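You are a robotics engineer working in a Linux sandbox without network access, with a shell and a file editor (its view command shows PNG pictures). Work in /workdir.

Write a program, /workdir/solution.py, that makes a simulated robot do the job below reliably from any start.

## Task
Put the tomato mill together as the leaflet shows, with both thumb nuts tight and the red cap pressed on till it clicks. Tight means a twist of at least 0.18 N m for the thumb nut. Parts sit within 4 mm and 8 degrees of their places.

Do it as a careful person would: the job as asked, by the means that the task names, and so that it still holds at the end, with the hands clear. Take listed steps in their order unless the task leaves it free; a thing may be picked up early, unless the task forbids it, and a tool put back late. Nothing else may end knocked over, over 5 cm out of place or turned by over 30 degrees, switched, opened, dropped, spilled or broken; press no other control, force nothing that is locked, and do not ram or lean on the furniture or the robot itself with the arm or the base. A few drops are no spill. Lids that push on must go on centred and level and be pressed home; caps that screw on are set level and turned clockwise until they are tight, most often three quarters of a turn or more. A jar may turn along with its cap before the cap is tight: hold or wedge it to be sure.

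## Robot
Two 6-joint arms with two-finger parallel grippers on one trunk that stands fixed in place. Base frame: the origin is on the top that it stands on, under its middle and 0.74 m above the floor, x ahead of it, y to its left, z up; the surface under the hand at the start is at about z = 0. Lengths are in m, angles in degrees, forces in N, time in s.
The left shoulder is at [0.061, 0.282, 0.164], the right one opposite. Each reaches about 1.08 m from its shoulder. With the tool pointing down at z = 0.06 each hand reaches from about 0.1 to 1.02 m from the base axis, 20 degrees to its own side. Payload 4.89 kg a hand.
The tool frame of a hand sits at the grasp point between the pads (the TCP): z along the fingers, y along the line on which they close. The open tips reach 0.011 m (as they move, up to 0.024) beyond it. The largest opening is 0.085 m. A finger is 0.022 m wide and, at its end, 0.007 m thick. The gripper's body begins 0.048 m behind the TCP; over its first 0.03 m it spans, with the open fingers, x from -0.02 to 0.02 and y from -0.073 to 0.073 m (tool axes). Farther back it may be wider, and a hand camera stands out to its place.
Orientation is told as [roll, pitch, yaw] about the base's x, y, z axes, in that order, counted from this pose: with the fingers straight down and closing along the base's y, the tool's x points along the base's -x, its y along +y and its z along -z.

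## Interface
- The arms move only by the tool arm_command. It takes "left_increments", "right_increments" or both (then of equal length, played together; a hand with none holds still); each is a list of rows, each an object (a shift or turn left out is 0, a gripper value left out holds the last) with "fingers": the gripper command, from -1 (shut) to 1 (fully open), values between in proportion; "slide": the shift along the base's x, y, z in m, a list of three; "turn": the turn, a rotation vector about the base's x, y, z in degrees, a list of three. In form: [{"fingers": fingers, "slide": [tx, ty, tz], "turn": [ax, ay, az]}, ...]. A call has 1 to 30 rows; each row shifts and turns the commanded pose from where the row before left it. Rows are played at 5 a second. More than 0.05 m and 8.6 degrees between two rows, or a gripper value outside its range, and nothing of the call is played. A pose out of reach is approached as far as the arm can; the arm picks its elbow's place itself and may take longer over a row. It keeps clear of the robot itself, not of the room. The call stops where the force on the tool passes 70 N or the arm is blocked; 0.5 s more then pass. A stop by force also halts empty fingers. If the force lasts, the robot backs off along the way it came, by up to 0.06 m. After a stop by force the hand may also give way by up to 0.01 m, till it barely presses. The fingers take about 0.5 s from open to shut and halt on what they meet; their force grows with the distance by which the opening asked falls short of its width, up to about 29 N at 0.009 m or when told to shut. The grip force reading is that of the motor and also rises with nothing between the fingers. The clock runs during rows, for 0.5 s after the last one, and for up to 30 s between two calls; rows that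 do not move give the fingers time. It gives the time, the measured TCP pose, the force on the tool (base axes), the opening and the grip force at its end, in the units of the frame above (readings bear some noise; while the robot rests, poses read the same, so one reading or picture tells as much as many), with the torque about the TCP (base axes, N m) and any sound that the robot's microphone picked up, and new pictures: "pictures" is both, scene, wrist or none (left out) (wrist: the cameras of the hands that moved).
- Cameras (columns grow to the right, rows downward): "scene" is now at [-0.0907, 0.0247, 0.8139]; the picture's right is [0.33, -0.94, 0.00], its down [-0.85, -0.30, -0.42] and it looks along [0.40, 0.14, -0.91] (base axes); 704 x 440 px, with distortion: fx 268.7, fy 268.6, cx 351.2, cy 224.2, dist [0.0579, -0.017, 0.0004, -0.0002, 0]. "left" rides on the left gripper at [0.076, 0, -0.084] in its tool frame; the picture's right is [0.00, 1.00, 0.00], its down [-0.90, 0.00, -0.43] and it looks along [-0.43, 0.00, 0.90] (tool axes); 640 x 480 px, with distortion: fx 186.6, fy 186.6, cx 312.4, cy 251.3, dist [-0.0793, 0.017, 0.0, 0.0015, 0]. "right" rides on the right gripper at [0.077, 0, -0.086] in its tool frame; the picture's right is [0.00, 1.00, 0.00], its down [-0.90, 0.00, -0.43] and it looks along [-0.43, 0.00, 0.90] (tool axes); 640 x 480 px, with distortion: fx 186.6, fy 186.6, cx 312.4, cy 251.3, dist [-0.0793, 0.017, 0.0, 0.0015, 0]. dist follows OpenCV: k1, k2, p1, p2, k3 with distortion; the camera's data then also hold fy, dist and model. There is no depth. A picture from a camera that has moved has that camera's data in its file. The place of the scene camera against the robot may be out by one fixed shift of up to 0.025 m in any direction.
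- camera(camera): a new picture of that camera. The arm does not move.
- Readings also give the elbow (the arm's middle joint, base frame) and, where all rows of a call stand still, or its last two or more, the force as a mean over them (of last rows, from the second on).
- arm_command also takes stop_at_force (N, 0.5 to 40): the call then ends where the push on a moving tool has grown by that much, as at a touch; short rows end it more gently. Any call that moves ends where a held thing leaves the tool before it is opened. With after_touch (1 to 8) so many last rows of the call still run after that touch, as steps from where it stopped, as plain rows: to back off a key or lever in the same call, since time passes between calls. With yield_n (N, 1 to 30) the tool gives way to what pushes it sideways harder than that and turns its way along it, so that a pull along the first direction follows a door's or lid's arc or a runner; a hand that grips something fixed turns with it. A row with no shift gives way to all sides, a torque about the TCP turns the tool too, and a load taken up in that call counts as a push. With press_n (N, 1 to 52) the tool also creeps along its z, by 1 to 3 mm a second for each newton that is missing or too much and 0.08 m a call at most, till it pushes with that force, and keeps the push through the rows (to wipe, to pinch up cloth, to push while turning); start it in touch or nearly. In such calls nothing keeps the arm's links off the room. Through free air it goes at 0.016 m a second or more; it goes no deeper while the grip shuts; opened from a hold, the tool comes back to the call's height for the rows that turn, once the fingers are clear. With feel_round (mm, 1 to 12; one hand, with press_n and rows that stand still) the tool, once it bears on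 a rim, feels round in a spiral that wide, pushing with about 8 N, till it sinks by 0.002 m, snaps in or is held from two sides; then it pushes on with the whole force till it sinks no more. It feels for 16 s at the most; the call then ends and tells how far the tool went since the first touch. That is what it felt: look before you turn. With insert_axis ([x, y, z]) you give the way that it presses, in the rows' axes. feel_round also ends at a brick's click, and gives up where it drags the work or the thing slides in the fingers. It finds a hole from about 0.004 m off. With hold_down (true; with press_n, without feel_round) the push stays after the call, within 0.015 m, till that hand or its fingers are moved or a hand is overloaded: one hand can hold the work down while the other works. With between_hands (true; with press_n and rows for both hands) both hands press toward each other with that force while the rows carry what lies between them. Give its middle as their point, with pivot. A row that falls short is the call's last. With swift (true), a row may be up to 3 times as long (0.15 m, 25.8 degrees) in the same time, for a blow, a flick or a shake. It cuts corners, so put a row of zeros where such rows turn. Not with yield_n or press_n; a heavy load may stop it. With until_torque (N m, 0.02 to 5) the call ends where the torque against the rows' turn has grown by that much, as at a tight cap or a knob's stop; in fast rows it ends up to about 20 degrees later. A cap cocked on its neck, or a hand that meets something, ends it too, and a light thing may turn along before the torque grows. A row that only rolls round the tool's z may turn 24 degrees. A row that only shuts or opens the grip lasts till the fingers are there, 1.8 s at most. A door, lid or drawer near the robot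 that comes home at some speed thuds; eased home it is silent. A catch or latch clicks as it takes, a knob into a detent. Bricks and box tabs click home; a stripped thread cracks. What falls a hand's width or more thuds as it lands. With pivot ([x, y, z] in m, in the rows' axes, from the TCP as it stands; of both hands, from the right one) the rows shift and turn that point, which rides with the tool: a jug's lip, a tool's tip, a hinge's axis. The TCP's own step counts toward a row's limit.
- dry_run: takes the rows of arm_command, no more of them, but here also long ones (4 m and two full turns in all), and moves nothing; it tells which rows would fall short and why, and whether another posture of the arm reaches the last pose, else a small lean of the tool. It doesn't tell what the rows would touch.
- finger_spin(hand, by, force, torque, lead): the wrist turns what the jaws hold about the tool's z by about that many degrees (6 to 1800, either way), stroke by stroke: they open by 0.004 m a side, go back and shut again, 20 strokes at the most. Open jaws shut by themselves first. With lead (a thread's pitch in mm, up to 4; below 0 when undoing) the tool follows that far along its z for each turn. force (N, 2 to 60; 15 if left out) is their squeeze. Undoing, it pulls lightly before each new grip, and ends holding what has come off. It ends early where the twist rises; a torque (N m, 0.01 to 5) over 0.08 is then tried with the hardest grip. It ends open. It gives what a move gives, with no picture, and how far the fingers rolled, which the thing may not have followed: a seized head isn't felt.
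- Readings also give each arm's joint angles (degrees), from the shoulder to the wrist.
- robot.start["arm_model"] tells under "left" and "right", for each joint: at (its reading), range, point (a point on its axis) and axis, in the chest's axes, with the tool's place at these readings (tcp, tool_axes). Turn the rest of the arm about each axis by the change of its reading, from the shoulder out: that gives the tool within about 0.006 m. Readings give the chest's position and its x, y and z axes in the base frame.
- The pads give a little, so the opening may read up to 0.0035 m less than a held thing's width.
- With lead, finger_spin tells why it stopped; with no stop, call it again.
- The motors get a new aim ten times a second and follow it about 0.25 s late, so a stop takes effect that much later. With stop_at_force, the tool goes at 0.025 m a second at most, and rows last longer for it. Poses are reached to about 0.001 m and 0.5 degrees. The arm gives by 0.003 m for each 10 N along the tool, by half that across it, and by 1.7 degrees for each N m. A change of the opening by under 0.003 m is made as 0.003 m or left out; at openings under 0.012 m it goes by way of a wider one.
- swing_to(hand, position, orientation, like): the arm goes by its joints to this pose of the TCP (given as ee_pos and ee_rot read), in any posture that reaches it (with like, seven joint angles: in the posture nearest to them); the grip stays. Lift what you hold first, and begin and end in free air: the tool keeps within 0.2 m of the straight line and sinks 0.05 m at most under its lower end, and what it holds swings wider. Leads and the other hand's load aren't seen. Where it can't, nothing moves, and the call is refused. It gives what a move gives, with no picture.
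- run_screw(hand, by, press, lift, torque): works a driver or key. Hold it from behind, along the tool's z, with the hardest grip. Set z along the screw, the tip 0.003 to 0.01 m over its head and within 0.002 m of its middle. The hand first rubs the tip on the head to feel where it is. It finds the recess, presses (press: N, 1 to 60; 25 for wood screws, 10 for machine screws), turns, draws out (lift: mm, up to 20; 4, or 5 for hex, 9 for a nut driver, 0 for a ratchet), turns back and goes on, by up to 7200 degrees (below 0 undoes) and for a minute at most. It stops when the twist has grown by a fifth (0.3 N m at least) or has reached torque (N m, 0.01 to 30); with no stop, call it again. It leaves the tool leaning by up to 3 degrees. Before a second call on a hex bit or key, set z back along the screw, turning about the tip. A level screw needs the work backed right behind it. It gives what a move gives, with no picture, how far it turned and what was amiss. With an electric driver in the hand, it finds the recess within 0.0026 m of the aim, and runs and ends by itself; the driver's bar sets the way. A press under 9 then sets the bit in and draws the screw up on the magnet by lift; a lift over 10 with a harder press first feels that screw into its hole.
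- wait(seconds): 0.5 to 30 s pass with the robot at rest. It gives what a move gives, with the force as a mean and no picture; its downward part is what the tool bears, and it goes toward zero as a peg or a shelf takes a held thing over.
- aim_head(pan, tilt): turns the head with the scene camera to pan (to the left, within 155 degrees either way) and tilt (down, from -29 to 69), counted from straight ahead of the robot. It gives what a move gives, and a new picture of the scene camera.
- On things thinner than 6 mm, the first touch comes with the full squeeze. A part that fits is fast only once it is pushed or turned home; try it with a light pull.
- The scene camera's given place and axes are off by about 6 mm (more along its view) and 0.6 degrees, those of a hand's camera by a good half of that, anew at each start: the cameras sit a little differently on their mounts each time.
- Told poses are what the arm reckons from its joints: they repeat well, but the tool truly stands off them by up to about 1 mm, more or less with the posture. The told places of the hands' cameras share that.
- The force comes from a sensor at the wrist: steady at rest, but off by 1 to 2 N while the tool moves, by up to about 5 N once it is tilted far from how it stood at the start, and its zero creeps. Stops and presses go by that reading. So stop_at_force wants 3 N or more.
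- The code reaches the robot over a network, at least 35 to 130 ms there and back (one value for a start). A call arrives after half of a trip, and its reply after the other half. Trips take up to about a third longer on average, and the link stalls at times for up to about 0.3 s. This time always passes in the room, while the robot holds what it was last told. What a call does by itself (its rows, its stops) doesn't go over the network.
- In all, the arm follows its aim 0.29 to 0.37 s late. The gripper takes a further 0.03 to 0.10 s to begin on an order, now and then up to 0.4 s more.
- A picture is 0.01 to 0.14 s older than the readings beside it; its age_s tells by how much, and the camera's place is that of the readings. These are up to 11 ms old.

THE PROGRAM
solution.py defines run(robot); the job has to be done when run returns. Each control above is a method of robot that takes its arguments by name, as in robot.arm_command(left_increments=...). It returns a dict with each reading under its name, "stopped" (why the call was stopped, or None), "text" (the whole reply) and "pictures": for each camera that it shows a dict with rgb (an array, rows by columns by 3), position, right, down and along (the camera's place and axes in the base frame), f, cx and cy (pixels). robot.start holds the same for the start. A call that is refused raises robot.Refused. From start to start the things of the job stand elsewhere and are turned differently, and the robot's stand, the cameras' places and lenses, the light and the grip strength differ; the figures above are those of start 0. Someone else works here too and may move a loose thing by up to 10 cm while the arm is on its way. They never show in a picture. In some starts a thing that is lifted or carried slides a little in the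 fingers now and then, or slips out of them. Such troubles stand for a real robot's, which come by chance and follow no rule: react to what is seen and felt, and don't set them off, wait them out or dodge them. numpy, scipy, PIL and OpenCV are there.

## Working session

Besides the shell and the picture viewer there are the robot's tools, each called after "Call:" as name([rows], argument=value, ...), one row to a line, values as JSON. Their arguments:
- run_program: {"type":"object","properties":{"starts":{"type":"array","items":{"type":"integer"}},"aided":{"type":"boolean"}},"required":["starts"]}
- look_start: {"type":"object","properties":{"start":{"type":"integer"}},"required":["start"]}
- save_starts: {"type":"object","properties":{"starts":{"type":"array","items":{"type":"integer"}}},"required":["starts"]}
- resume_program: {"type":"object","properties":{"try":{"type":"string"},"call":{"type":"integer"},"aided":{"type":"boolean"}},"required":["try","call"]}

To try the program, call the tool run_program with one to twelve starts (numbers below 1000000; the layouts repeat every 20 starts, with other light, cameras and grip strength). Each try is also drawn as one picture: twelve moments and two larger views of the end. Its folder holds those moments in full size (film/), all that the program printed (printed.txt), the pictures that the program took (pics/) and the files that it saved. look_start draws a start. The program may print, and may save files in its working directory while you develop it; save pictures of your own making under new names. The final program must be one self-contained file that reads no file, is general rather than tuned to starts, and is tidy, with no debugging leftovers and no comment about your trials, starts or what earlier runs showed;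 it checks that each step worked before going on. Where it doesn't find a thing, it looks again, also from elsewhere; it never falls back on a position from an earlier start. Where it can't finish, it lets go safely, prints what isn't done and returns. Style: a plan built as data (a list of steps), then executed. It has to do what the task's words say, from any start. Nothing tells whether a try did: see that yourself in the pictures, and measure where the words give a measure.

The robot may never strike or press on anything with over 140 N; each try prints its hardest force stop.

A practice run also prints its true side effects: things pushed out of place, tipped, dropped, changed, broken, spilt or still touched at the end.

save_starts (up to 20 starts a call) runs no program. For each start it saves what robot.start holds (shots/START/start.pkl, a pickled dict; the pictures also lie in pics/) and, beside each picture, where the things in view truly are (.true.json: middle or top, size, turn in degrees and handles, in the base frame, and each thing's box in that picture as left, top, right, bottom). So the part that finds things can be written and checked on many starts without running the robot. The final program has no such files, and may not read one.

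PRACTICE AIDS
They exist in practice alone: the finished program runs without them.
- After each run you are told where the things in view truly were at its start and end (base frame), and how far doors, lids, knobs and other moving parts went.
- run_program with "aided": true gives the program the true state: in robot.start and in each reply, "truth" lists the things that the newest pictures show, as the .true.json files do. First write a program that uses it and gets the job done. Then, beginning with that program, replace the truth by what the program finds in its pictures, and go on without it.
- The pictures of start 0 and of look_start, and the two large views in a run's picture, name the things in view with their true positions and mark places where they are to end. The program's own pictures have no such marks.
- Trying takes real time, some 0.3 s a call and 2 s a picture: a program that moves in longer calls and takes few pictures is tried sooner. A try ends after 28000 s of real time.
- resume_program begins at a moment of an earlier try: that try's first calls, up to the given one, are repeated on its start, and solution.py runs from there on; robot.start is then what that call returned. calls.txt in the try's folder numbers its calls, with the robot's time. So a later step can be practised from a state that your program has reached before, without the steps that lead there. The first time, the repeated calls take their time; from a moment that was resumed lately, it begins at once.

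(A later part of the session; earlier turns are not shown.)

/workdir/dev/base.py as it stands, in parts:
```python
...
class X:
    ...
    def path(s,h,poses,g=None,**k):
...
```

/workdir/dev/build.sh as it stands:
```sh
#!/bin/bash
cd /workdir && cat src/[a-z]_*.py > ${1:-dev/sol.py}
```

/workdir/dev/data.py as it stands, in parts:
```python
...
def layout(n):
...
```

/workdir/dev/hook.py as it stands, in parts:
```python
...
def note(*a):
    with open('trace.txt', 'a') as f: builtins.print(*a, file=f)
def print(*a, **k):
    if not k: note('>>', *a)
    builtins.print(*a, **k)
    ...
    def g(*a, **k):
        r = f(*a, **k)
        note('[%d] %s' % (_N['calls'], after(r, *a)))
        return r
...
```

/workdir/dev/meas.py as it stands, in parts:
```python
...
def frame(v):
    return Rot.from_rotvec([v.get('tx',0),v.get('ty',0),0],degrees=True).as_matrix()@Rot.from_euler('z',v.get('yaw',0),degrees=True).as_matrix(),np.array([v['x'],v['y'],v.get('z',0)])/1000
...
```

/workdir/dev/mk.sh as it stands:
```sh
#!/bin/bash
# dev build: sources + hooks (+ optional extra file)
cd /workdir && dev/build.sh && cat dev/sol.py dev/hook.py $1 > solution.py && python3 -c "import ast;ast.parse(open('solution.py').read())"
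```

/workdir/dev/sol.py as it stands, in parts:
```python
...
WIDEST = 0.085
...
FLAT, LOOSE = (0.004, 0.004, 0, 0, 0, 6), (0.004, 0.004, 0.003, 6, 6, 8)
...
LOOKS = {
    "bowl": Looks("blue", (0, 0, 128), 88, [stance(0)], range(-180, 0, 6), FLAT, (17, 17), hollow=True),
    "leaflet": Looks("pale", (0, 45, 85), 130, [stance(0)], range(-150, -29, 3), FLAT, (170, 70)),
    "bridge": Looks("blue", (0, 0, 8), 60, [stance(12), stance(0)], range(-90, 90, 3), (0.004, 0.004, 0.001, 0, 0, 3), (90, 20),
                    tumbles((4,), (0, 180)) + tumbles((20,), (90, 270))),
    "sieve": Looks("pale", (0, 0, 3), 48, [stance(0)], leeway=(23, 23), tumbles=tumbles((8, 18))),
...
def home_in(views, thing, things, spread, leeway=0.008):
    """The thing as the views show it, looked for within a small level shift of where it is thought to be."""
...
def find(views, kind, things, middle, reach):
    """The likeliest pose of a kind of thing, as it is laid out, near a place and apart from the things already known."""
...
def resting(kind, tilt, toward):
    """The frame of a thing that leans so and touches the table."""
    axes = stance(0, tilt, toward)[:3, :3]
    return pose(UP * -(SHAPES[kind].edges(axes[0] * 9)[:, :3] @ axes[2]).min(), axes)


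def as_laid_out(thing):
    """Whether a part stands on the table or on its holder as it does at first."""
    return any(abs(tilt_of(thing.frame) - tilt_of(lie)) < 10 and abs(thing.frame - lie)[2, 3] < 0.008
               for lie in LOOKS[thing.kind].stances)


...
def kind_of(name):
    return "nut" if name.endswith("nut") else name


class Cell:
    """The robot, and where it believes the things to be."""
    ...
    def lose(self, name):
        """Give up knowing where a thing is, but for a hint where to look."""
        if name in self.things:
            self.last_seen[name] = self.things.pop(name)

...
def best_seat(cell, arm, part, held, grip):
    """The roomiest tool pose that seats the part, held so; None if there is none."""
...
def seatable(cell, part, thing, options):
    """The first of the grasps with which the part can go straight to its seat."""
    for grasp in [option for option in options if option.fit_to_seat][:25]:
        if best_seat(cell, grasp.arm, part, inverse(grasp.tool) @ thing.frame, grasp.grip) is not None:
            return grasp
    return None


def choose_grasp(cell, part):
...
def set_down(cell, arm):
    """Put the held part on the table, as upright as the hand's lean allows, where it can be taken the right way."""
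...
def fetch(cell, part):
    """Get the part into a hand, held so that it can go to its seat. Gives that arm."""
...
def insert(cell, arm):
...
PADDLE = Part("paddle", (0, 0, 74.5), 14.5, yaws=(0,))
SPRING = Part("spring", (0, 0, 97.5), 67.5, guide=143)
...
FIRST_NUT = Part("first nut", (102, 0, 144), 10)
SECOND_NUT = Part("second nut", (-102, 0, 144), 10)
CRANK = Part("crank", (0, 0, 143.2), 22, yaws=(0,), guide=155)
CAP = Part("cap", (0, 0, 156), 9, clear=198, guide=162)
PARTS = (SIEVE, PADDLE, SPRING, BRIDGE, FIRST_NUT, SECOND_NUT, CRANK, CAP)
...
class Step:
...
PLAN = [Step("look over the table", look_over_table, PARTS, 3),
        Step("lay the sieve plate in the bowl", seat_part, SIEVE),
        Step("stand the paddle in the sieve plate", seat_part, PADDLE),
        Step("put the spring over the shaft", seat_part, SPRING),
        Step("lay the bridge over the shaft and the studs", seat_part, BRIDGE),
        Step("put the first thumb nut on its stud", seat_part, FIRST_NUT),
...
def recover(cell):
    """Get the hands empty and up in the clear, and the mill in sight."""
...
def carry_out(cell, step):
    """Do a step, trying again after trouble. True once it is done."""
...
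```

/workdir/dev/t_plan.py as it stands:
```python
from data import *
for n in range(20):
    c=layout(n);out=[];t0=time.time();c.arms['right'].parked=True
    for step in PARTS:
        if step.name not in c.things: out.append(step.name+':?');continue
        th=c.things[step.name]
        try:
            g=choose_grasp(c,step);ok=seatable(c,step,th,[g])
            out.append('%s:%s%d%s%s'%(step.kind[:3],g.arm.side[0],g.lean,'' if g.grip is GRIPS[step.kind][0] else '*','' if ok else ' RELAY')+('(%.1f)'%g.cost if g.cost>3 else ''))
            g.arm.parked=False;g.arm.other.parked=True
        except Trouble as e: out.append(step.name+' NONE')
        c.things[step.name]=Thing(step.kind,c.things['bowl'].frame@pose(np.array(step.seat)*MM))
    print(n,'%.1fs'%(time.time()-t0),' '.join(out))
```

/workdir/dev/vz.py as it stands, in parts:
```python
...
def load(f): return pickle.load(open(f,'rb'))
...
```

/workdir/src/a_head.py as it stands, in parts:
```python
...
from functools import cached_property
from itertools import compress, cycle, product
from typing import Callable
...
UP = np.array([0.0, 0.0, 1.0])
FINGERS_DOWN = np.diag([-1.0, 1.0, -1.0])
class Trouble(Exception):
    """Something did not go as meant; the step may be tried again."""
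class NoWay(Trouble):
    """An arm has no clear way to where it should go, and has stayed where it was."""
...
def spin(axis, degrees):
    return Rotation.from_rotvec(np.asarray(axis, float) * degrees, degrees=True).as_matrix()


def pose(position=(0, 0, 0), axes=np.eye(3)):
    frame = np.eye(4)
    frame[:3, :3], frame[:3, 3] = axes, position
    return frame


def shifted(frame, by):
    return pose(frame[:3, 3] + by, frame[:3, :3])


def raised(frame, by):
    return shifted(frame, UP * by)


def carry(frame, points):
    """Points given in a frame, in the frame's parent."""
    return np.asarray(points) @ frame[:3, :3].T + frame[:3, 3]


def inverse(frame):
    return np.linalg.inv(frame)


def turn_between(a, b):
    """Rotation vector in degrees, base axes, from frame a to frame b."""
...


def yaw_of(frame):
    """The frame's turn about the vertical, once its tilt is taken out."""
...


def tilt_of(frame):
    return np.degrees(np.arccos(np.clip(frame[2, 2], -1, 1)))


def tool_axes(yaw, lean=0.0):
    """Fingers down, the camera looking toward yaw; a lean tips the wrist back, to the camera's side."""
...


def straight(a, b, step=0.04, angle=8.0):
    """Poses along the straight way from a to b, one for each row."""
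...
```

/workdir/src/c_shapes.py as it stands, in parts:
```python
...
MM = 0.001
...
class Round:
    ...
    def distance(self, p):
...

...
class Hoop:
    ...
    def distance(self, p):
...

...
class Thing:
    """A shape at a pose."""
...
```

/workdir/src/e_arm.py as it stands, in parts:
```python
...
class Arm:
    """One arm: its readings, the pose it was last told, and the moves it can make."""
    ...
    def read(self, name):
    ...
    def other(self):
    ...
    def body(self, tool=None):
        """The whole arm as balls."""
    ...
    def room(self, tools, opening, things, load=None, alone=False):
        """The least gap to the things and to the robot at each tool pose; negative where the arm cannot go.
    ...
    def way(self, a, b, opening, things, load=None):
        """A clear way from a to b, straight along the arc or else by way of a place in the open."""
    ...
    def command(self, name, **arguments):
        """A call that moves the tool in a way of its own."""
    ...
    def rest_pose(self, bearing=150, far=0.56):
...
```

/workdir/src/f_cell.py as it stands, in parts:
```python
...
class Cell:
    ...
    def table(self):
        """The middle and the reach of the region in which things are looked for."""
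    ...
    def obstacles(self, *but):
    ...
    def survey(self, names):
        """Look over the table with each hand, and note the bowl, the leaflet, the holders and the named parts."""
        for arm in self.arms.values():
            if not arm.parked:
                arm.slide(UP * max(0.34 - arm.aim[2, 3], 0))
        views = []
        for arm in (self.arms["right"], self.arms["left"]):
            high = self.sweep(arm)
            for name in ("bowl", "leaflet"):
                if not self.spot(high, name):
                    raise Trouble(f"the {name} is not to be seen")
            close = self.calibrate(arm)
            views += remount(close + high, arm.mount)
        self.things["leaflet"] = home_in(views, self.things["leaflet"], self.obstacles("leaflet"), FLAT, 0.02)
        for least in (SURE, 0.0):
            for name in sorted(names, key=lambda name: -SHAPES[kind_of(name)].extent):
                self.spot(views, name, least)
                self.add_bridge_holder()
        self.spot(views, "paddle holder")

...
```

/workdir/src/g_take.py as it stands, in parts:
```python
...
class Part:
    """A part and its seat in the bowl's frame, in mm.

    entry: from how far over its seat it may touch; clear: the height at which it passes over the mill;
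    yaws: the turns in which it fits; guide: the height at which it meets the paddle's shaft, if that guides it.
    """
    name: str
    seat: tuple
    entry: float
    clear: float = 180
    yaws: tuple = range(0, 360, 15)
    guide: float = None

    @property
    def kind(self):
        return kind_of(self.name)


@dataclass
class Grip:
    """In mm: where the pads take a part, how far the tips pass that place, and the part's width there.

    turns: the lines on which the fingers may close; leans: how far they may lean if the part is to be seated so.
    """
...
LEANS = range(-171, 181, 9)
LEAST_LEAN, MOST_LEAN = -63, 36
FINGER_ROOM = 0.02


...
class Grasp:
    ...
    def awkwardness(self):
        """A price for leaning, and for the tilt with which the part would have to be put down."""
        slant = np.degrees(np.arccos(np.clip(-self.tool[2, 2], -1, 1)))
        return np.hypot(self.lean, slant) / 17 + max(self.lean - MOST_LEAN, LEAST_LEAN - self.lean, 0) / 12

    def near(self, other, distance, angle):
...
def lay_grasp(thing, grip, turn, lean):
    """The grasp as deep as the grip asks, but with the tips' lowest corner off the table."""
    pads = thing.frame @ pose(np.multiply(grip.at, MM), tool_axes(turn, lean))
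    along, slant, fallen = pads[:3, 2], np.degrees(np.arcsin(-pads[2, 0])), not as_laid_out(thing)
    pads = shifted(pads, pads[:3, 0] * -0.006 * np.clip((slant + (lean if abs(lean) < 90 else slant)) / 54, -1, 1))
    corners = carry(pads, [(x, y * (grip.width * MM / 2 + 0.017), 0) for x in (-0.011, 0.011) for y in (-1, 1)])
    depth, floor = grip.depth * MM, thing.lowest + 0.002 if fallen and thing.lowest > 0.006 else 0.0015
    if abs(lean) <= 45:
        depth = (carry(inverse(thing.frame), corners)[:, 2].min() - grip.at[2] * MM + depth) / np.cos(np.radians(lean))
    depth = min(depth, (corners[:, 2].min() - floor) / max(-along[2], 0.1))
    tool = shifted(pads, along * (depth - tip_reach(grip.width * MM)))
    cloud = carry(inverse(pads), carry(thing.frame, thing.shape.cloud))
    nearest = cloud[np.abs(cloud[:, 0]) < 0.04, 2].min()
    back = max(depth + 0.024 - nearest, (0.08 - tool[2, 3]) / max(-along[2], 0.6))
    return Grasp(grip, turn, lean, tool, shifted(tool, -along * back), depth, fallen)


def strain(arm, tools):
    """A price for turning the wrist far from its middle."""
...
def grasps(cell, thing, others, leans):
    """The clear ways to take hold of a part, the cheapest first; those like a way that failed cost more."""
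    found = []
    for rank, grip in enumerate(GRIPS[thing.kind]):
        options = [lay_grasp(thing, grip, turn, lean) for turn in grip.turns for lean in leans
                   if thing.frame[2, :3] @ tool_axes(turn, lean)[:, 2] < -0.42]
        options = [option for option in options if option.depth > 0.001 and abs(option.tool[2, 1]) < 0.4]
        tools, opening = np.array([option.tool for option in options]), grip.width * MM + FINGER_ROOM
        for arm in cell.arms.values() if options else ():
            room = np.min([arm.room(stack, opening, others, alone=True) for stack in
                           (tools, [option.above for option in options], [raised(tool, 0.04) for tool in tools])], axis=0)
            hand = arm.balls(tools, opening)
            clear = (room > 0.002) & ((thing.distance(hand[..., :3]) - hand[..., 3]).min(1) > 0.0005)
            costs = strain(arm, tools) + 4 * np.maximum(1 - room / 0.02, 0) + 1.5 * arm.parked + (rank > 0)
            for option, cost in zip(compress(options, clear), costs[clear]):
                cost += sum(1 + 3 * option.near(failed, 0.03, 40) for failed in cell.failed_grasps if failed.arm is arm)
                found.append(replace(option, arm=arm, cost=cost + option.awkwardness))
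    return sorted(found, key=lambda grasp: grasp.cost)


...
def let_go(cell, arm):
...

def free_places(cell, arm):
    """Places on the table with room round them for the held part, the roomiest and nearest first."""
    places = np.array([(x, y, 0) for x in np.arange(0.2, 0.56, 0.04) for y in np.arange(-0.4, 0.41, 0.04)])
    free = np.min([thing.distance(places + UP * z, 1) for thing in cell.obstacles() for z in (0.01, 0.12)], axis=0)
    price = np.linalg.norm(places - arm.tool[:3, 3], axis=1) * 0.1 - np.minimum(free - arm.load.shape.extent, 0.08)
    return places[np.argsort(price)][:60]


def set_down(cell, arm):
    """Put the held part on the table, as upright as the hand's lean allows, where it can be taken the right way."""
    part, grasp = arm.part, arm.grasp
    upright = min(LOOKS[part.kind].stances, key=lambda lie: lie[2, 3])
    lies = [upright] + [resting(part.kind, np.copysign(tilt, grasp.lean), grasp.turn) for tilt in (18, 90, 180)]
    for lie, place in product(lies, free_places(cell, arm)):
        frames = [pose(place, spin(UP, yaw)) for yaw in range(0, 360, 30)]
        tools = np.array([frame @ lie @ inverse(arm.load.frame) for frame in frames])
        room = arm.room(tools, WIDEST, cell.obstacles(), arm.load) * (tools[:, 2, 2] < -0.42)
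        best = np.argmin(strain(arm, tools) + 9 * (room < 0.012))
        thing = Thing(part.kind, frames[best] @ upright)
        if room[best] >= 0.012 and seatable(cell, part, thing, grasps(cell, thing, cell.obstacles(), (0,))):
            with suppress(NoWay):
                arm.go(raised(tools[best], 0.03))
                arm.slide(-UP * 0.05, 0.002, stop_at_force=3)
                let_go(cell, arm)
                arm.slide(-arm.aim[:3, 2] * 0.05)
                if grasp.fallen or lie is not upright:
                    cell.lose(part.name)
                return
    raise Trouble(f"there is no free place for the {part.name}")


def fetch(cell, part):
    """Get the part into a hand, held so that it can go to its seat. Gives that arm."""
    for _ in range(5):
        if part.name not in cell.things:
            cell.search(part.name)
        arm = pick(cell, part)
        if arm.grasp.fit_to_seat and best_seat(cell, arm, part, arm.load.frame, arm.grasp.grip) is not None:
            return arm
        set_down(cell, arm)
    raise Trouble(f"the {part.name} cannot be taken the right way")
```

```bash
cd /workdir; python3 - <<'E'
p='src/f_cell.py';s=open(p).read()
a='''        self.things["leaflet"] = home_in(views, self.things["leaflet"], self.obstacles("leaflet"), FLAT, 0.02)
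'''
assert a in s
s=s.replace(a,'''        self.things["leaflet"] = find(views, "leaflet", self.obstacles("leaflet"), *self.table()) or self.things["leaflet"]
''')
open(p,'w').write(s)
E
cat > dev/sub.py <<'E'
def sub(p,*pairs):
    s=open(p).read()
    for a,b in pairs:
        assert s.count(a)==1,(p,a,s.count(a))
        s=s.replace(a,b)
    open(p,'w').write(s)
E
dev/build.sh; cd dev; python3 -c "
from data import *
for n in range(20):
    c=layout(n);print(np.round((carry(c.things['leaflet'].frame,(0,.045,.085))-c.things['bowl'].frame[:3,3])[:2],2),end=' ')
"; echo; python3 t_plan.py
```

```text
[ 0.25 -0.08] [ 0.32 -0.01] [ 0.25 -0.06] [ 0.29 -0.07] [ 0.28 -0.09] [0.32 0.02] [0.3 0.1] [ 0.3  -0.06] [ 0.26 -0.07] [ 0.27 -0.06] [ 0.29 -0.12] [ 0.29 -0.05] [ 0.31 -0.12] [0.32 0.  ] [0.27 0.02] [0.27 0.12] [ 0.25 -0.04] [ 0.29 -0.  ] [ 0.28 -0.12] [0.32 0.09] 
0 3.9s sie:r0 pad:r0 spr:r9 bri:r0(3.0) nut:r0 nut:r0 cra:l0 cap:l18
1 4.4s sie:l18 pad:l-9 spr:l0 bri:l0*(4.4) nut:l0 nut:l0 cra:l0 cap:l0
2 3.9s sie:l-9 pad:l0 spr:l0 bri:l0 nut:l0 nut:l0 cra:r0 cap:r0
3 3.7s sie:r0 pad:r0 spr:r9 bri:r9 nut:r0 nut:l0 cra:l0 cap:l0
4 3.8s sie:r9 pad:r18 spr:r0 bri:r0 nut:l0 nut:l0 cra:l18 cap:l0
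5 3.9s sie:r0 pad:r18 spr:r0 bri:r0 nut:r0 nut:r0 cra:r0 cap:r0
6 3.5s sie:r0 pad:r0 spr:r9 bri:r-9(3.6) nut:r0 nut:r0 cra:l18(5.3) cap:l0
7 4.1s sie:l0 pad:l-9 spr:l9 bri:l0(3.1) nut:l0 nut:l0 cra:l0 cap:l0
8 3.6s sie:r0 pad:l9 spr:l-9 bri:l0(3.1) nut:l0 nut:l0 cra:l0 cap:l0
9 3.7s sie:r0 pad:r27 spr:r0 bri:r0 nut:r0 nut:r0 cra:l0 cap:l27
10 4.1s sie:l0 pad:l-9 spr:l-9 bri:l0*(4.1) nut:l0 nut:l0 cra:l0 cap:l0
11 3.9s sie:r0 pad:r27 spr:l0 bri:l0 nut:l0 nut:l0 cra:l18 cap:l18
12 4.4s sie:r0 pad:r-9 spr:r0 bri:r0 nut:r0 nut:r0 cra:l0 cap:l0
13 4.7s sie:r0 pad:r9 spr:r0 bri:r0 nut:r0 nut:l0 cra:l9* RELAY cap:l0
14 4.3s sie:r0 pad:r0 spr:r0 bri:r0 nut:r0 nut:r0 cra:l0* RELAY cap:r0
15 4.3s sie:l-9 pad:l-9 spr:l0 bri:l0 nut:l18 RELAY nut:l0 cra:l0 cap:l0
16 4.0s sie:r9 pad:r-9 spr:r0 bri:r0*(4.5) nut:r0 nut:r0 cra:l0 cap:l0
17 4.1s sie:l0 pad:l9 spr:l18 bri:l0 nut:l0 nut:l0 cra:l0 cap:l0
18 4.2s sie:l-9 pad:l0 spr:l0 bri:l0(3.1) nut:l0 nut:l0 cra:l0 cap:l0
19 4.1s sie:l-9 pad:l9 spr:l0 bri:l0(3.0) nut:l0 nut:l0 cra:l18* RELAY cap:l0
```

```bash
cd /workdir/dev; cat > t_right.py <<'E'
from data import *
from multiprocessing import Pool
CASES=[('first nut',50,0),('first nut',90,0),('first nut',180,0),('cap',86,0),('cap',134,0),('cap',180,0),('spring',90,0),('crank',87,90),('crank',87,270),('crank',115,90),('paddle',120,156)]
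def sim(c,part):
    """plan-only relay"""
    out=[]
    for _ in range(4):
        th=c.things[part.name]
        try: g=choose_grasp(c,part)
        except Trouble: return out+['NOGRASP']
        arm=g.arm;arm.parked=False;arm.other.parked=True
        out.append('%s l%d w%.0f d%.0f'%(arm.side[0],g.lean,np.degrees(np.arcsin(-g.tool[2,0])),g.depth*1e3))
        if seatable(c,part,th,[g]): return out[:-1]+['ok']
        del c.things[part.name];arm.load=Thing(th.kind,inverse(g.tool)@th.frame);arm.part=part;arm.grasp=g
        st=dict(tool=raised(g.tool,.04))
        class A(Arm):
            tool=property(lambda s:st['tool'])
            def go(s,goal,*a,**k):
                if s.way(st['tool'],goal,g.grip.width*MM,c.obstacles(),s.load) is None: raise NoWay('x')
                st['tool']=raised(goal,-.03);s.aim=st['tool']
            def slide(s,*a,**k): pass
            def fingers(s,*a): pass
        arm.__class__=A;arm.other.body=lambda t=None,o=arm.other:Arm.body(o,o.rest_pose())
        try: set_down(c,arm)
        except Trouble: return out+['NOPLACE']
        finally: arm.__class__=Arm;del arm.other.body
        t=c.things.get(part.name) or c.last_seen[part.name];tl=tilt_of(t.frame);out[-1]+=' ->%.0f'%tl
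        if tl<35: t=Thing(t.kind,pose(t.frame[:3,3]*(1,1,0),spin(UP,yaw_of(t.frame)))@min(LOOKS[t.kind].stances,key=lambda l:l[2,3]))
        c.things[part.name]=t
    return out+['LONG']
def one(a):
    (name,tilt,toward),n=a;c=layout(n);c.arms['right'].parked=True;rng=np.random.default_rng(n+tilt);part={p.name:p for p in PARTS}[name]
    if name not in c.things: return None
    for p in PARTS:
        if p is part: break
        c.things[p.name]=Thing(p.kind,c.things['bowl'].frame@pose(np.array(p.seat)*MM))
    p0=c.things[name].middle
    for _ in range(99):
        t=Thing(part.kind,pose(p0*(1,1,0)+np.r_[rng.normal(0,.04,2),0],spin(UP,rng.uniform(0,360)))@resting(part.kind,tilt,toward))
        if min(o.distance(carry(t.frame,t.shape.cloud)).min() for o in c.obstacles(name))>.002 and min(np.linalg.norm((t.middle-a.linkage.hub)[:2]) for a in c.arms.values())>.1: break
    c.things[name]=t;t0=time.time();r=sim(c,part)
    return '%s t%d n%d %.0fs: '%(name[-6:],tilt,n,time.time()-t0)+' | '.join(r)
if __name__=='__main__':
    with Pool(2) as p:
        for l in p.imap(one,[(c,n) for c in CASES for n in map(int,sys.argv[1:])]): print(l,flush=True)
E
time python3 t_right.py 0 1 2 3
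```

```text
st nut t50 n0 1s: l l-27 w22 d1 ->0 | ok
st nut t50 n1 1s: l l-27 w22 d1 ->0 | ok
st nut t50 n2 2s: l l-27 w22 d1 ->0 | ok
st nut t50 n3 1s: l l-27 w23 d1 ->0 | ok
st nut t90 n0 1s: l l-54 w36 d3 ->0 | ok
st nut t90 n1 1s: r l-54 w36 d3 ->0 | ok
st nut t90 n2 1s: l l-63 w27 d4 ->0 | ok
st nut t90 n3 1s: l l-54 w36 d3 ->0 | ok
st nut t180 n0 3s: l l-144 w36 d1 ->90 | l l-72 w18 d6 ->18 | ok
st nut t180 n1 3s: l l-144 w36 d1 ->90 | l l-90 w0 d6 ->90 | l l-72 w18 d6 ->18 | ok
st nut t180 n2 2s: l l-144 w36 d1 ->90 | l l-54 w36 d4 ->0 | ok
st nut t180 n3 2s: l l-144 w36 d1 ->90 | l l-72 w18 d6 ->18 | ok
cap t86 n0 0s: NOGRASP
cap t86 n1 1s: l l-54 w32 d3 ->0 | ok
cap t86 n2 2s: l l90 w4 d2 ->90 | r l-81 w9 d6 ->18 | ok
cap t86 n3 1s: l l-63 w23 d4 ->0 | ok
cap t134 n0 0s: NOGRASP
cap t134 n1 2s: l l-117 w18 d4 ->90 | r l-63 w27 d3 ->0 | ok
cap t134 n2 2s: l l99 w-35 d4 ->90 | r l-81 w9 d6 ->18 | ok
cap t134 n3 4s: r l-117 w17 d6 ->90 | r l-90 w0 d2 ->90 | r l-72 w18 d4 ->18 | ok
cap t180 n0 1s: NOGRASP
cap t180 n1 2s: l l117 w-63 d6 ->90 | l l-54 w36 d2 ->0 | ok
cap t180 n2 2s: l l-135 w45 d6 ->90 | l l-54 w36 d2 ->0 | ok
cap t180 n3 2s: l l117 w-63 d6 ->90 | l l-54 w36 d2 ->0 | ok
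spring t90 n0 3s: r l-90 w-0 d9 ->90 | r l-72 w18 d4 ->18 | ok
spring t90 n1 2s: l l90 w-0 d9 ->90 | l l36 w-54 d2 ->0 | ok
spring t90 n2 1s: r l-54 w36 d1 ->0 | ok
spring t90 n3 2s: l l-108 w-18 d7 ->90 | l l-72 w18 d4 ->18 | ok
crank t87 n0 1s: l l-63 w24 d6 ->0 | ok
crank t87 n1 1s: l l63 w-24 d6 ->18 | ok
crank t87 n2 1s: r l-72 w15 d8 ->18 | ok
crank t87 n3 2s: l l-72 w15 d8 ->18 | ok
crank t87 n0 1s: l l-54 w33 d6 ->0 | ok
crank t87 n1 2s: l l90 w3 d4 ->90 | r l-54 w36 d10 ->0 | ok
crank t87 n2 1s: l l-54 w33 d6 ->0 | ok
crank t87 n3 1s: l l-72 w15 d8 ->18 | ok
crank t115 n0 2s: r l-90 w25 d5 ->90 | r l-54 w36 d4 ->0 | ok
crank t115 n1 0s: NOGRASP
crank t115 n2 1s: r l54 w-61 d9 ->18 | ok
crank t115 n3 1s: l l-81 w34 d5 ->18 | ok
paddle t120 n0 1s: l l-81 w38 d4 ->18 | ok
paddle t120 n1 1s: l l-81 w39 d11 ->18 | ok
paddle t120 n2 1s: l l-81 w38 d4 ->18 | ok
paddle t120 n3 1s: l l-81 w38 d3 ->18 | ok
real	0m32.523s
user	1m0.665s
sys	0m1.888s
```

```bash
cd /workdir; python3 - <<'E'
import sys;sys.path.insert(0,'dev')
from sub import sub
sub('src/g_take.py',("    if abs(lean) <= 45:\n","    if not fallen:\n"),
('''        return np.hypot(self.lean, slant) / 17 + max(self.lean - MOST_LEAN, LEAST_LEAN - self.lean, 0) / 12
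''','''        tilt = max(self.lean - MOST_LEAN, LEAST_LEAN - self.lean, 0)
        return np.hypot(self.lean, slant) / 17 + tilt / 12 + 3 * np.searchsorted(PUT_DOWN_TILTS, tilt)
'''),
("LEAST_LEAN, MOST_LEAN = -63, 36\n","LEAST_LEAN, MOST_LEAN, PUT_DOWN_TILTS = -63, 36, (18, 90, 180)\n"),
("for tilt in (18, 90, 180)]","for tilt in PUT_DOWN_TILTS]"))
E
dev/build.sh; cd dev; sed -i "s/^CASES=\[/CASES=[('cap',0,0),('first nut',0,0),('crank',0,0),/" t_right.py; python3 t_right.py $(seq 0 19) > ../v/right.txt; python3 - <<'E'
import collections
c=collections.defaultdict(list)
for l in open('/workdir/v/right.txt'):
    if ':' not in l: continue
    a,b=l.strip().split(': ');k=a.split(' n')[0] if 'nut' not in a else 'nut '+a.split()[2]
    n=a.split()[-2]
    c[k].append(str(b.count('->')) if b.endswith('ok') else n+b.split()[-1][:4])
for k,v in c.items(): print(k,' '.join(v))
E
```

```text
cap t0 0 0 0 0 0 0 0 0 0 1 0 0 0 0 0 0 0 0 0 0
nut t0 0 0 0 0 0 0 0 0 0 0 0 0 0 0 0 n15NOGR 0 0 0 0
crank t0 0 0 0 0 0 0 0 0 0 0 0 0 0 0 1 0 0 0 0 1
nut t50 1 1 1 1 1 1 1 1 1 1 1 1 1 1 1 n15NOGR 1 1 1 1
nut t90 1 1 1 1 1 1 1 1 1 1 1 1 1 1 1 1 1 1 1 1
nut t180 2 2 2 2 2 2 2 3 2 2 3 2 n12NOGR 2 3 2 2 2 2 2
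cap t86 n0NOGR 1 2 1 1 1 1 1 1 n9NOGR 1 n11LONG 1 n13LONG 1 n15LONG 1 1 1 1
cap t134 n0NOGR 2 2 3 2 2 2 2 3 n9NOGR 2 n11NOGR 2 3 3 2 3 2 2 2
cap t180 n0NOGR 2 2 2 n4LONG 2 2 2 2 3 2 n11LONG 2 2 2 2 3 2 2 2
spring t90 2 2 1 2 2 1 n6NOGR 2 1 1 2 1 n12LONG 2 1 1 1 2 1 2
crank t87 1 1 1 1 1 1 2 1 1 1 2 1 2 1 1 1 1 2 1 1 1 2 1 1 1 1 1 1 1 2 1 1 1 2 2 1 1 2 1 1
crank t115 1 n1NOGR 1 1 2 1 1 n7LONG 1 1 n10NOGR n11LONG 2 1 n14NOGR 2 n16LONG 2 n18LONG 1
paddle t120 1 1 1 1 1 1 1 1 2 1 1 2 1 2 1 1 2 1 1 2
```

```bash
cd /workdir; grep -E "LONG|NOGR" v/right.txt; grep -E "spring|t180" v/right.txt | head -60 | cut -c1-150
```

```text
st nut t0 n15 1s: NOGRASP
st nut t50 n15 0s: NOGRASP
st nut t180 n12 0s: NOGRASP
cap t86 n0 0s: NOGRASP
cap t86 n9 0s: NOGRASP
cap t86 n11 3s: l l-108 w-22 d6 ->90 | l l-108 w-18 d6 ->90 | l l-108 w-18 d6 ->90 | l l-108 w-18 d6 ->90 | LONG
cap t86 n13 4s: l l90 w4 d2 ->90 | l l63 w-27 d3 ->90 | l l63 w-27 d3 ->90 | l l63 w-27 d3 ->90 | LONG
cap t86 n15 3s: l l81 w-5 d1 ->90 | l l72 w-18 d4 ->90 | l l72 w-18 d4 ->90 | l l72 w-18 d4 ->90 | LONG
cap t134 n0 0s: NOGRASP
cap t134 n9 0s: NOGRASP
cap t134 n11 0s: NOGRASP
cap t180 n0 1s: NOGRASP
cap t180 n4 4s: l l117 w-63 d6 ->90 | l l72 w-18 d4 ->90 | l l72 w-18 d4 ->90 | l l72 w-18 d4 ->90 | LONG
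cap t180 n11 4s: l l117 w-63 d6 ->90 | l l-117 w-27 d6 ->90 | l l-117 w-27 d6 ->90 | l l-117 w-27 d6 ->90 | LONG
spring t90 n6 0s: NOGRASP
spring t90 n12 3s: l l81 w-9 d6 ->90 | l l72 w-18 d4 ->90 | l l72 w-18 d4 ->90 | l l72 w-18 d4 ->90 | LONG
crank t115 n1 0s: NOGRASP
crank t115 n7 3s: l l108 w-7 d10 ->90 | l l99 w9 d2 ->90 | l l90 w-0 d10 ->90 | l l90 w-0 d10 ->90 | LONG
crank t115 n10 0s: NOGRASP
crank t115 n11 3s: l l-90 w25 d5 ->90 | l l-90 w0 d10 ->90 | l l-90 w0 d10 ->90 | l l-90 w0 d10 ->90 | LONG
crank t115 n14 0s: NOGRASP
crank t115 n16 3s: l l90 w-25 d5 ->90 | l l90 w-0 d3 ->90 | l l90 w-0 d10 ->90 | l l90 w-0 d10 ->90 | LONG
crank t115 n18 4s: l l117 w1 d6 ->90 | l l90 w-0 d10 ->90 | l l90 w-0 d10 ->90 | l l90 w-0 d10 ->90 | LONG
st nut t180 n0 3s: l l-144 w36 d1 ->90 | l l-72 w18 d6 ->18 | ok
st nut t180 n1 2s: l l-144 w36 d1 ->90 | l l-81 w9 d6 ->18 | ok
st nut t180 n2 2s: l l-144 w36 d1 ->90 | l l-54 w36 d4 ->0 | ok
st nut t180 n3 2s: l l-144 w36 d1 ->90 | l l-72 w18 d6 ->18 | ok
st nut t180 n4 2s: l l-144 w36 d1 ->90 | l l-63 w27 d4 ->0 | ok
st nut t180 n5 2s: l l-144 w36 d1 ->90 | l l-72 w18 d6 ->18 | ok
st nut t180 n6 2s: l l-144 w36 d1 ->90 | l l-63 w27 d4 ->0 | ok
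st nut t180 n7 3s: l l-144 w36 d1 ->90 | l l-99 w-9 d2 ->90 | l l-63 w27 d4 ->0 | ok
st nut t180 n8 2s: l l-144 w36 d1 ->90 | l l-54 w36 d4 ->0 | ok
st nut t180 n9 2s: l l-144 w36 d1 ->90 | l l-54 w36 d3 ->0 | ok
st nut t180 n10 3s: l l-144 w36 d1 ->90 | l l90 w-0 d6 ->90 | r l36 w-54 d5 ->0 | ok
st nut t180 n11 2s: l l-144 w36 d1 ->90 | l l-54 w36 d4 ->0 | ok
st nut t180 n12 0s: NOGRASP
st nut t180 n13 2s: l l-144 w36 d1 ->90 | l l-54 w36 d4 ->0 | ok
st nut t180 n14 3s: l l-153 w27 d2 ->90 | l l-90 w0 d6 ->90 | l l-63 w27 d4 ->0 | ok
st nut t180 n15 2s: l l-144 w36 d1 ->90 | r l-54 w36 d4 ->0 | ok
st nut t180 n16 2s: l l-144 w36 d1 ->90 | l l-81 w9 d6 ->18 | ok
st nut t180 n17 2s: l l-144 w36 d1 ->90 | l l-63 w27 d4 ->0 | ok
st nut t180 n18 2s: l l-144 w36 d1 ->90 | l l-72 w18 d5 ->18 | ok
st nut t180 n19 2s: l l-144 w36 d1 ->90 | l l-63 w27 d4 ->0 | ok
cap t180 n0 1s: NOGRASP
cap t180 n1 2s: l l117 w-63 d6 ->90 | l l-54 w36 d2 ->0 | ok
cap t180 n2 2s: l l-135 w45 d6 ->90 | l l-54 w36 d2 ->0 | ok
cap t180 n3 2s: l l117 w-63 d6 ->90 | l l36 w-54 d3 ->0 | ok
cap t180 n4 4s: l l117 w-63 d6 ->90 | l l72 w-18 d4 ->90 | l l72 w-18 d4 ->90 | l l72 w-18 d4 ->90 | LONG
cap t180 n5 3s: l l117 w-63 d6 ->90 | l l54 w-36 d2 ->18 | ok
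cap t180 n6 2s: l l117 w-63 d6 ->90 | l l36 w-54 d3 ->0 | ok
cap t180 n7 2s: l l117 w-63 d6 ->90 | l l36 w-54 d3 ->0 | ok
cap t180 n8 2s: l l-144 w36 d6 ->90 | r l-63 w27 d3 ->0 | ok
cap t180 n9 3s: l l117 w-63 d6 ->90 | l l-90 w0 d2 ->90 | l l-54 w36 d2 ->0 | ok
cap t180 n10 2s: l l117 w-63 d6 ->90 | l l36 w-54 d3 ->0 | ok
cap t180 n11 4s: l l117 w-63 d6 ->90 | l l-117 w-27 d6 ->90 | l l-117 w-27 d6 ->90 | l l-117 w-27 d6 ->90 | LONG
cap t180 n12 3s: l l117 w-63 d6 ->90 | l l54 w-36 d2 ->18 | ok
cap t180 n13 3s: l l117 w-63 d6 ->90 | l l54 w-36 d2 ->18 | ok
cap t180 n14 2s: l l117 w-63 d6 ->90 | r l-81 w9 d6 ->18 | ok
cap t180 n15 2s: l l117 w-63 d6 ->90 | l l36 w-54 d3 ->0 | ok
cap t180 n16 3s: l l117 w-63 d6 ->90 | l l-90 w0 d2 ->90 | l l-63 w27 d3 ->0 | ok
cap t180 n17 2s: l l117 w-63 d6 ->90 | l l54 w-36 d2 ->18 | ok
cap t180 n18 2s: l l117 w-63 d6 ->90 | l l36 w-54 d3 ->0 | ok
cap t180 n19 2s: l l117 w-63 d6 ->90 | l l-54 w36 d2 ->0 | ok
spring t90 n0 3s: r l-90 w-0 d9 ->90 | r l-72 w18 d4 ->18 | ok
spring t90 n1 2s: l l90 w-0 d9 ->90 | l l36 w-54 d2 ->0 | ok
spring t90 n2 1s: r l-54 w36 d1 ->0 | ok
spring t90 n3 2s: l l-108 w-18 d7 ->90 | l l-72 w18 d4 ->18 | ok
spring t90 n4 2s: l l-126 w-36 d7 ->90 | l l-63 w27 d2 ->0 | ok
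spring t90 n5 1s: l l36 w-54 d2 ->0 | ok
spring t90 n6 0s: NOGRASP
spring t90 n7 2s: l l90 w0 d2 ->90 | l l36 w-54 d2 ->0 | ok
spring t90 n8 1s: l l36 w-54 d2 ->0 | ok
spring t90 n9 1s: r l-63 w27 d2 ->0 | ok
spring t90 n10 2s: r l90 w-0 d9 ->90 | r l63 w-27 d2 ->18 | ok
spring t90 n11 1s: l l-72 w18 d4 ->18 | ok
spring t90 n12 3s: l l81 w-9 d6 ->90 | l l72 w-18 d4 ->90 | l l72 w-18 d4 ->90 | l l72 w-18 d4 ->90 | LONG
spring t90 n13 2s: l l-90 w-0 d2 ->90 | r l-63 w27 d2 ->0 | ok
spring t90 n14 1s: l l-54 w36 d1 ->0 | ok
spring t90 n15 1s: l l36 w-54 d2 ->0 | ok
spring t90 n16 1s: l l-54 w36 d1 ->0 | ok
spring t90 n17 2s: r l-90 w-0 d2 ->90 | r l-63 w27 d2 ->0 | ok
spring t90 n18 1s: l l-54 w36 d1 ->0 | ok
spring t90 n19 2s: l l81 w-9 d6 ->90 | l l27 w-63 d5 ->0 | ok
```

```bash
cd /workdir; python3 - <<'E'
import sys;sys.path.insert(0,'dev')
from sub import sub
sub('src/g_take.py',('''    @property
    def awkwardness(self):
        """A price for leaning, and for the tilt with which the part would have to be put down."""
        slant = np.degrees(np.arccos(np.clip(-self.tool[2, 2], -1, 1)))
        tilt = max(self.lean - MOST_LEAN, LEAST_LEAN - self.lean, 0)
        return np.hypot(self.lean, slant) / 17 + tilt / 12 + 3 * np.searchsorted(PUT_DOWN_TILTS, tilt)
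''','''    @property
    def tilt(self):
        """The least tilt with which the part can be put down from this grasp."""
        return max(self.lean - MOST_LEAN, LEAST_LEAN - self.lean, 0)

    @property
    def awkwardness(self):
        slant = tilt_of(self.tool @ pose(axes=FINGERS_DOWN))
        return np.hypot(self.lean, slant) / 17 + self.tilt / 12 + 3 * np.searchsorted(PUT_DOWN_TILTS, self.tilt)
'''))
s=open('src/g_take.py').read();i=s.index('def free_places');j=s.index('def fetch')
s=s[:i]+'''def promising(cell, part, thing):
    """Whether a part that lies so can be seated with the next grasp, or else be turned a quarter further upright."""
    if as_laid_out(thing):
        return seatable(cell, part, thing, grasps(cell, thing, cell.obstacles(), (0,)))
    return any(grasp.tilt < tilt_of(thing.frame) - 80 for grasp in grasps(cell, thing, cell.obstacles(), LEANS)[:1])


def ways_to_put_down(cell, arm):
    """Tool poses that put the held part on a free patch of the table, the most upright first, each with the part's tilt."""
    part, grasp = arm.part, arm.grasp
    places = np.array([(x, y, 0) for x in np.arange(0.2, 0.56, 0.04) for y in np.arange(-0.4, 0.41, 0.04)])
    free = np.min([thing.distance(places + UP * z, 1) for thing in cell.obstacles() for z in (0.01, 0.12)], axis=0)
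    price = np.linalg.norm(places - arm.tool[:3, 3], axis=1) * 0.1 - np.minimum(free - arm.load.shape.extent, 0.08)
    upright = min(LOOKS[part.kind].stances, key=lambda lie: lie[2, 3])
    for tilt, place in product((0, *PUT_DOWN_TILTS), places[np.argsort(price)][:60]):
        lie = resting(part.kind, np.copysign(tilt, grasp.lean), grasp.turn) if tilt else upright
        frames = np.array([pose(place, spin(UP, yaw)) for yaw in range(0, 360, 30)])
        tools = frames @ lie @ inverse(arm.load.frame)
        clear = (arm.room(tools, WIDEST, cell.obstacles(), arm.load) >= 0.012) & (tools[:, 2, 2] < STEEP_ENOUGH)
        for k in np.argsort(strain(arm, tools)):
            if clear[k] and promising(cell, part, Thing(part.kind, frames[k] @ (lie if tilt > 45 else upright))):
                yield tools[k], tilt


def set_down(cell, arm):
    """Put the held part on the table for a better grasp. Unless it was upright all along, it has to be looked for anew."""
    for tool, tilt in islice(ways_to_put_down(cell, arm), 40):
        with suppress(NoWay):
            arm.go(raised(tool, 0.03))
            arm.slide(-UP * 0.05, 0.002, stop_at_force=3)
            let_go(cell, arm)
            arm.slide(-arm.aim[:3, 2] * 0.05)
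            if tilt or arm.grasp.fallen:
                cell.lose(arm.part.name)
            return
    raise Trouble(f"there is no free place for the {arm.part.name}")


'''+s[j:]
s=s.replace("[:, 2] < -0.42]","[:, 2] < STEEP_ENOUGH]").replace("FINGER_ROOM = 0.02\n","FINGER_ROOM, STEEP_ENOUGH = 0.02, -np.cos(np.radians(65))\n")
open('src/g_take.py','w').write(s)
sub('src/a_head.py',("cycle, product","cycle, islice, product"))
E
dev/build.sh; cd dev; cat > sum_right.py <<'E'
import collections
c=collections.defaultdict(list)
for l in open('/workdir/v/right.txt'):
    if ':' not in l: continue
    a,b=l.strip().split(': ');k=a.split(' n')[0] if 'nut' not in a else 'nut '+a.split()[2]
    n=a.split()[-2]
    c[k].append(str(b.count('->')) if b.endswith('ok') else n+b.split()[-1][:4])
for k,v in c.items(): print(k,' '.join(v))
E
time python3 t_right.py $(seq 0 19) > ../v/right.txt; python3 sum_right.py;  grep -E "LONG|NOPL| [0-9][0-9]+s" ../v/right.txt
```

```text
cap t0 0 0 0 0 0 0 0 0 0 1 0 0 0 0 0 0 0 0 0 0
nut t0 0 0 0 0 0 0 0 0 0 0 0 0 0 0 0 n15NOGR 0 0 0 0
crank t0 0 0 0 0 0 0 0 0 0 0 0 0 0 0 1 0 0 0 0 1
nut t50 1 1 1 1 1 1 1 1 1 1 1 1 1 1 1 n15NOGR 1 1 1 1
nut t90 1 1 1 1 1 1 1 1 1 1 1 1 1 1 1 1 1 1 1 1
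nut t180 2 2 2 2 2 2 2 2 2 2 2 2 n12NOGR 2 2 2 2 2 2 2
cap t86 n0NOGR 1 2 1 1 1 1 1 1 n9NOGR 1 2 1 2 1 2 1 1 1 1
cap t134 n0NOGR 2 2 2 2 2 2 2 3 n9NOGR 2 n11NOGR 2 3 2 2 2 2 2 2
cap t180 n0NOGR 2 2 2 2 2 2 2 2 2 2 2 2 2 2 2 2 2 2 2
spring t90 2 2 1 2 2 1 n6NOGR 2 1 1 2 1 2 2 1 1 1 2 1 2
crank t87 1 1 1 1 1 1 2 1 1 1 2 1 2 1 1 1 1 2 1 1 1 2 1 1 1 1 1 1 1 2 1 1 1 2 2 1 1 2 1 1
crank t115 1 n1NOGR 1 1 2 1 1 2 1 1 n10NOGR 2 2 1 n14NOGR 2 2 2 2 1
paddle t120 1 1 1 1 1 1 1 1 2 1 1 2 1 2 1 1 2 1 1 2
real	3m21.412s
user	6m21.491s
sys	0m11.469s
```

```bash
cd /workdir; cat > dev/x_right.py <<'E'

WORD = {'nut': 'thumb nut', 'cap': 'crank cap', 'crank': 'mill crank', 'spring': 'coil spring', 'bridge': 'mill bridge', 'sieve': 'sieve plate', 'paddle': 'mill paddle'}
_search = Cell.search
def search(cell, name):
    try:
        _search(cell, name)
    finally:
        ts = [t for t in cell.last.get('truth') or [] if t['name'] == WORD[kind_of(name)]]
        note('   truth', [(np.round(np.array(t['centre']) * 1000), t.get('tilt', 0)) for t in ts])
Cell.search = search

def drop(cell, arm, rng):
    part, load = arm.part, arm.load
    if rng.random() < 0.25:
        home = best_seat(cell, arm, part, arm.load.frame, arm.grasp.grip)
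        clear = raised(home, (part.clear - part.seat[2]) * MM)
        goal = shifted(clear, clear[:3, 1] * 0.035)
        poses = arm.way(arm.aim, goal, arm.read("opening"), cell.obstacles(), arm.load) + [goal]
        poses = [p for a, b in zip([arm.aim] + poses, poses) for p in straight(a, b, 0.048, 8.4)]
        k = int(rng.integers(2, min(7, len(poses) - 1)))
        poses = poses[:k + 2]
        rows = [{"slide": (b[:3, 3] - a[:3, 3]).tolist(), "turn": turn_between(a, b).tolist()} for a, b in zip([arm.aim] + poses, poses)]
        rows[k]["fingers"] = 2 * (arm.grasp.grip.width * MM + 0.008) / WIDEST - 1
        arm.load = None
        arm.command("arm_command", **{f"{arm.side}_increments": rows})
    else:
        for _ in range(300):
            goal = pose((rng.uniform(0.25, 0.5), rng.uniform(-0.35, 0.35), rng.uniform(0.08, 0.13)), tool_axes(rng.uniform(-180, 180), rng.choice([-1, -1, -1, 1]) * rng.uniform(50, 68)))
            if strain(arm, [goal])[0] < 0.8 and arm.room([goal], WIDEST, cell.obstacles(), arm.load)[0] > 0.025:
                with suppress(NoWay):
                    arm.go(goal); break
        arm.load = None
        arm.fingers(0.06)
    cell.last_seen[part.name] = Thing(load.kind, arm.tool @ load.frame)
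    note('=== DROPPED', part.name, 't=%.0f' % cell.reply['clock'])


def run(robot):
    cell = Cell(robot)
    rng = np.random.default_rng(int(robot.start['left_ee_pos'][0] * 1e4 + robot.start['right_ee_pos'][0] * 1e6) + 7)
    carry_out(cell, PLAN[0])
    done = []
    for part in [SPRING, FIRST_NUT, CRANK, CAP, [PADDLE, SECOND_NUT][rng.integers(2)]]:
        got = []
        get = lambda cell, part: got.append(fetch(cell, part))
        if not carry_out(cell, Step('first ' + part.name, get, part, 2)):
            continue
        drop(cell, got[0], rng)
        recover(cell)
        ok = carry_out(cell, Step('again ' + part.name, get, part, 4))
        note('=== RESULT', part.name, ok, 't=%.0f' % cell.reply['clock'])
        with suppress(Trouble):
            recover(cell)
        if cell.reply['clock'] > 1150:
            break
E
sed -i 's/^def print(\*a, \*\*k):/def print(*a, **k):/' dev/hook.py; dev/mk.sh dev/x_right.py
```

```text
(no output)
```

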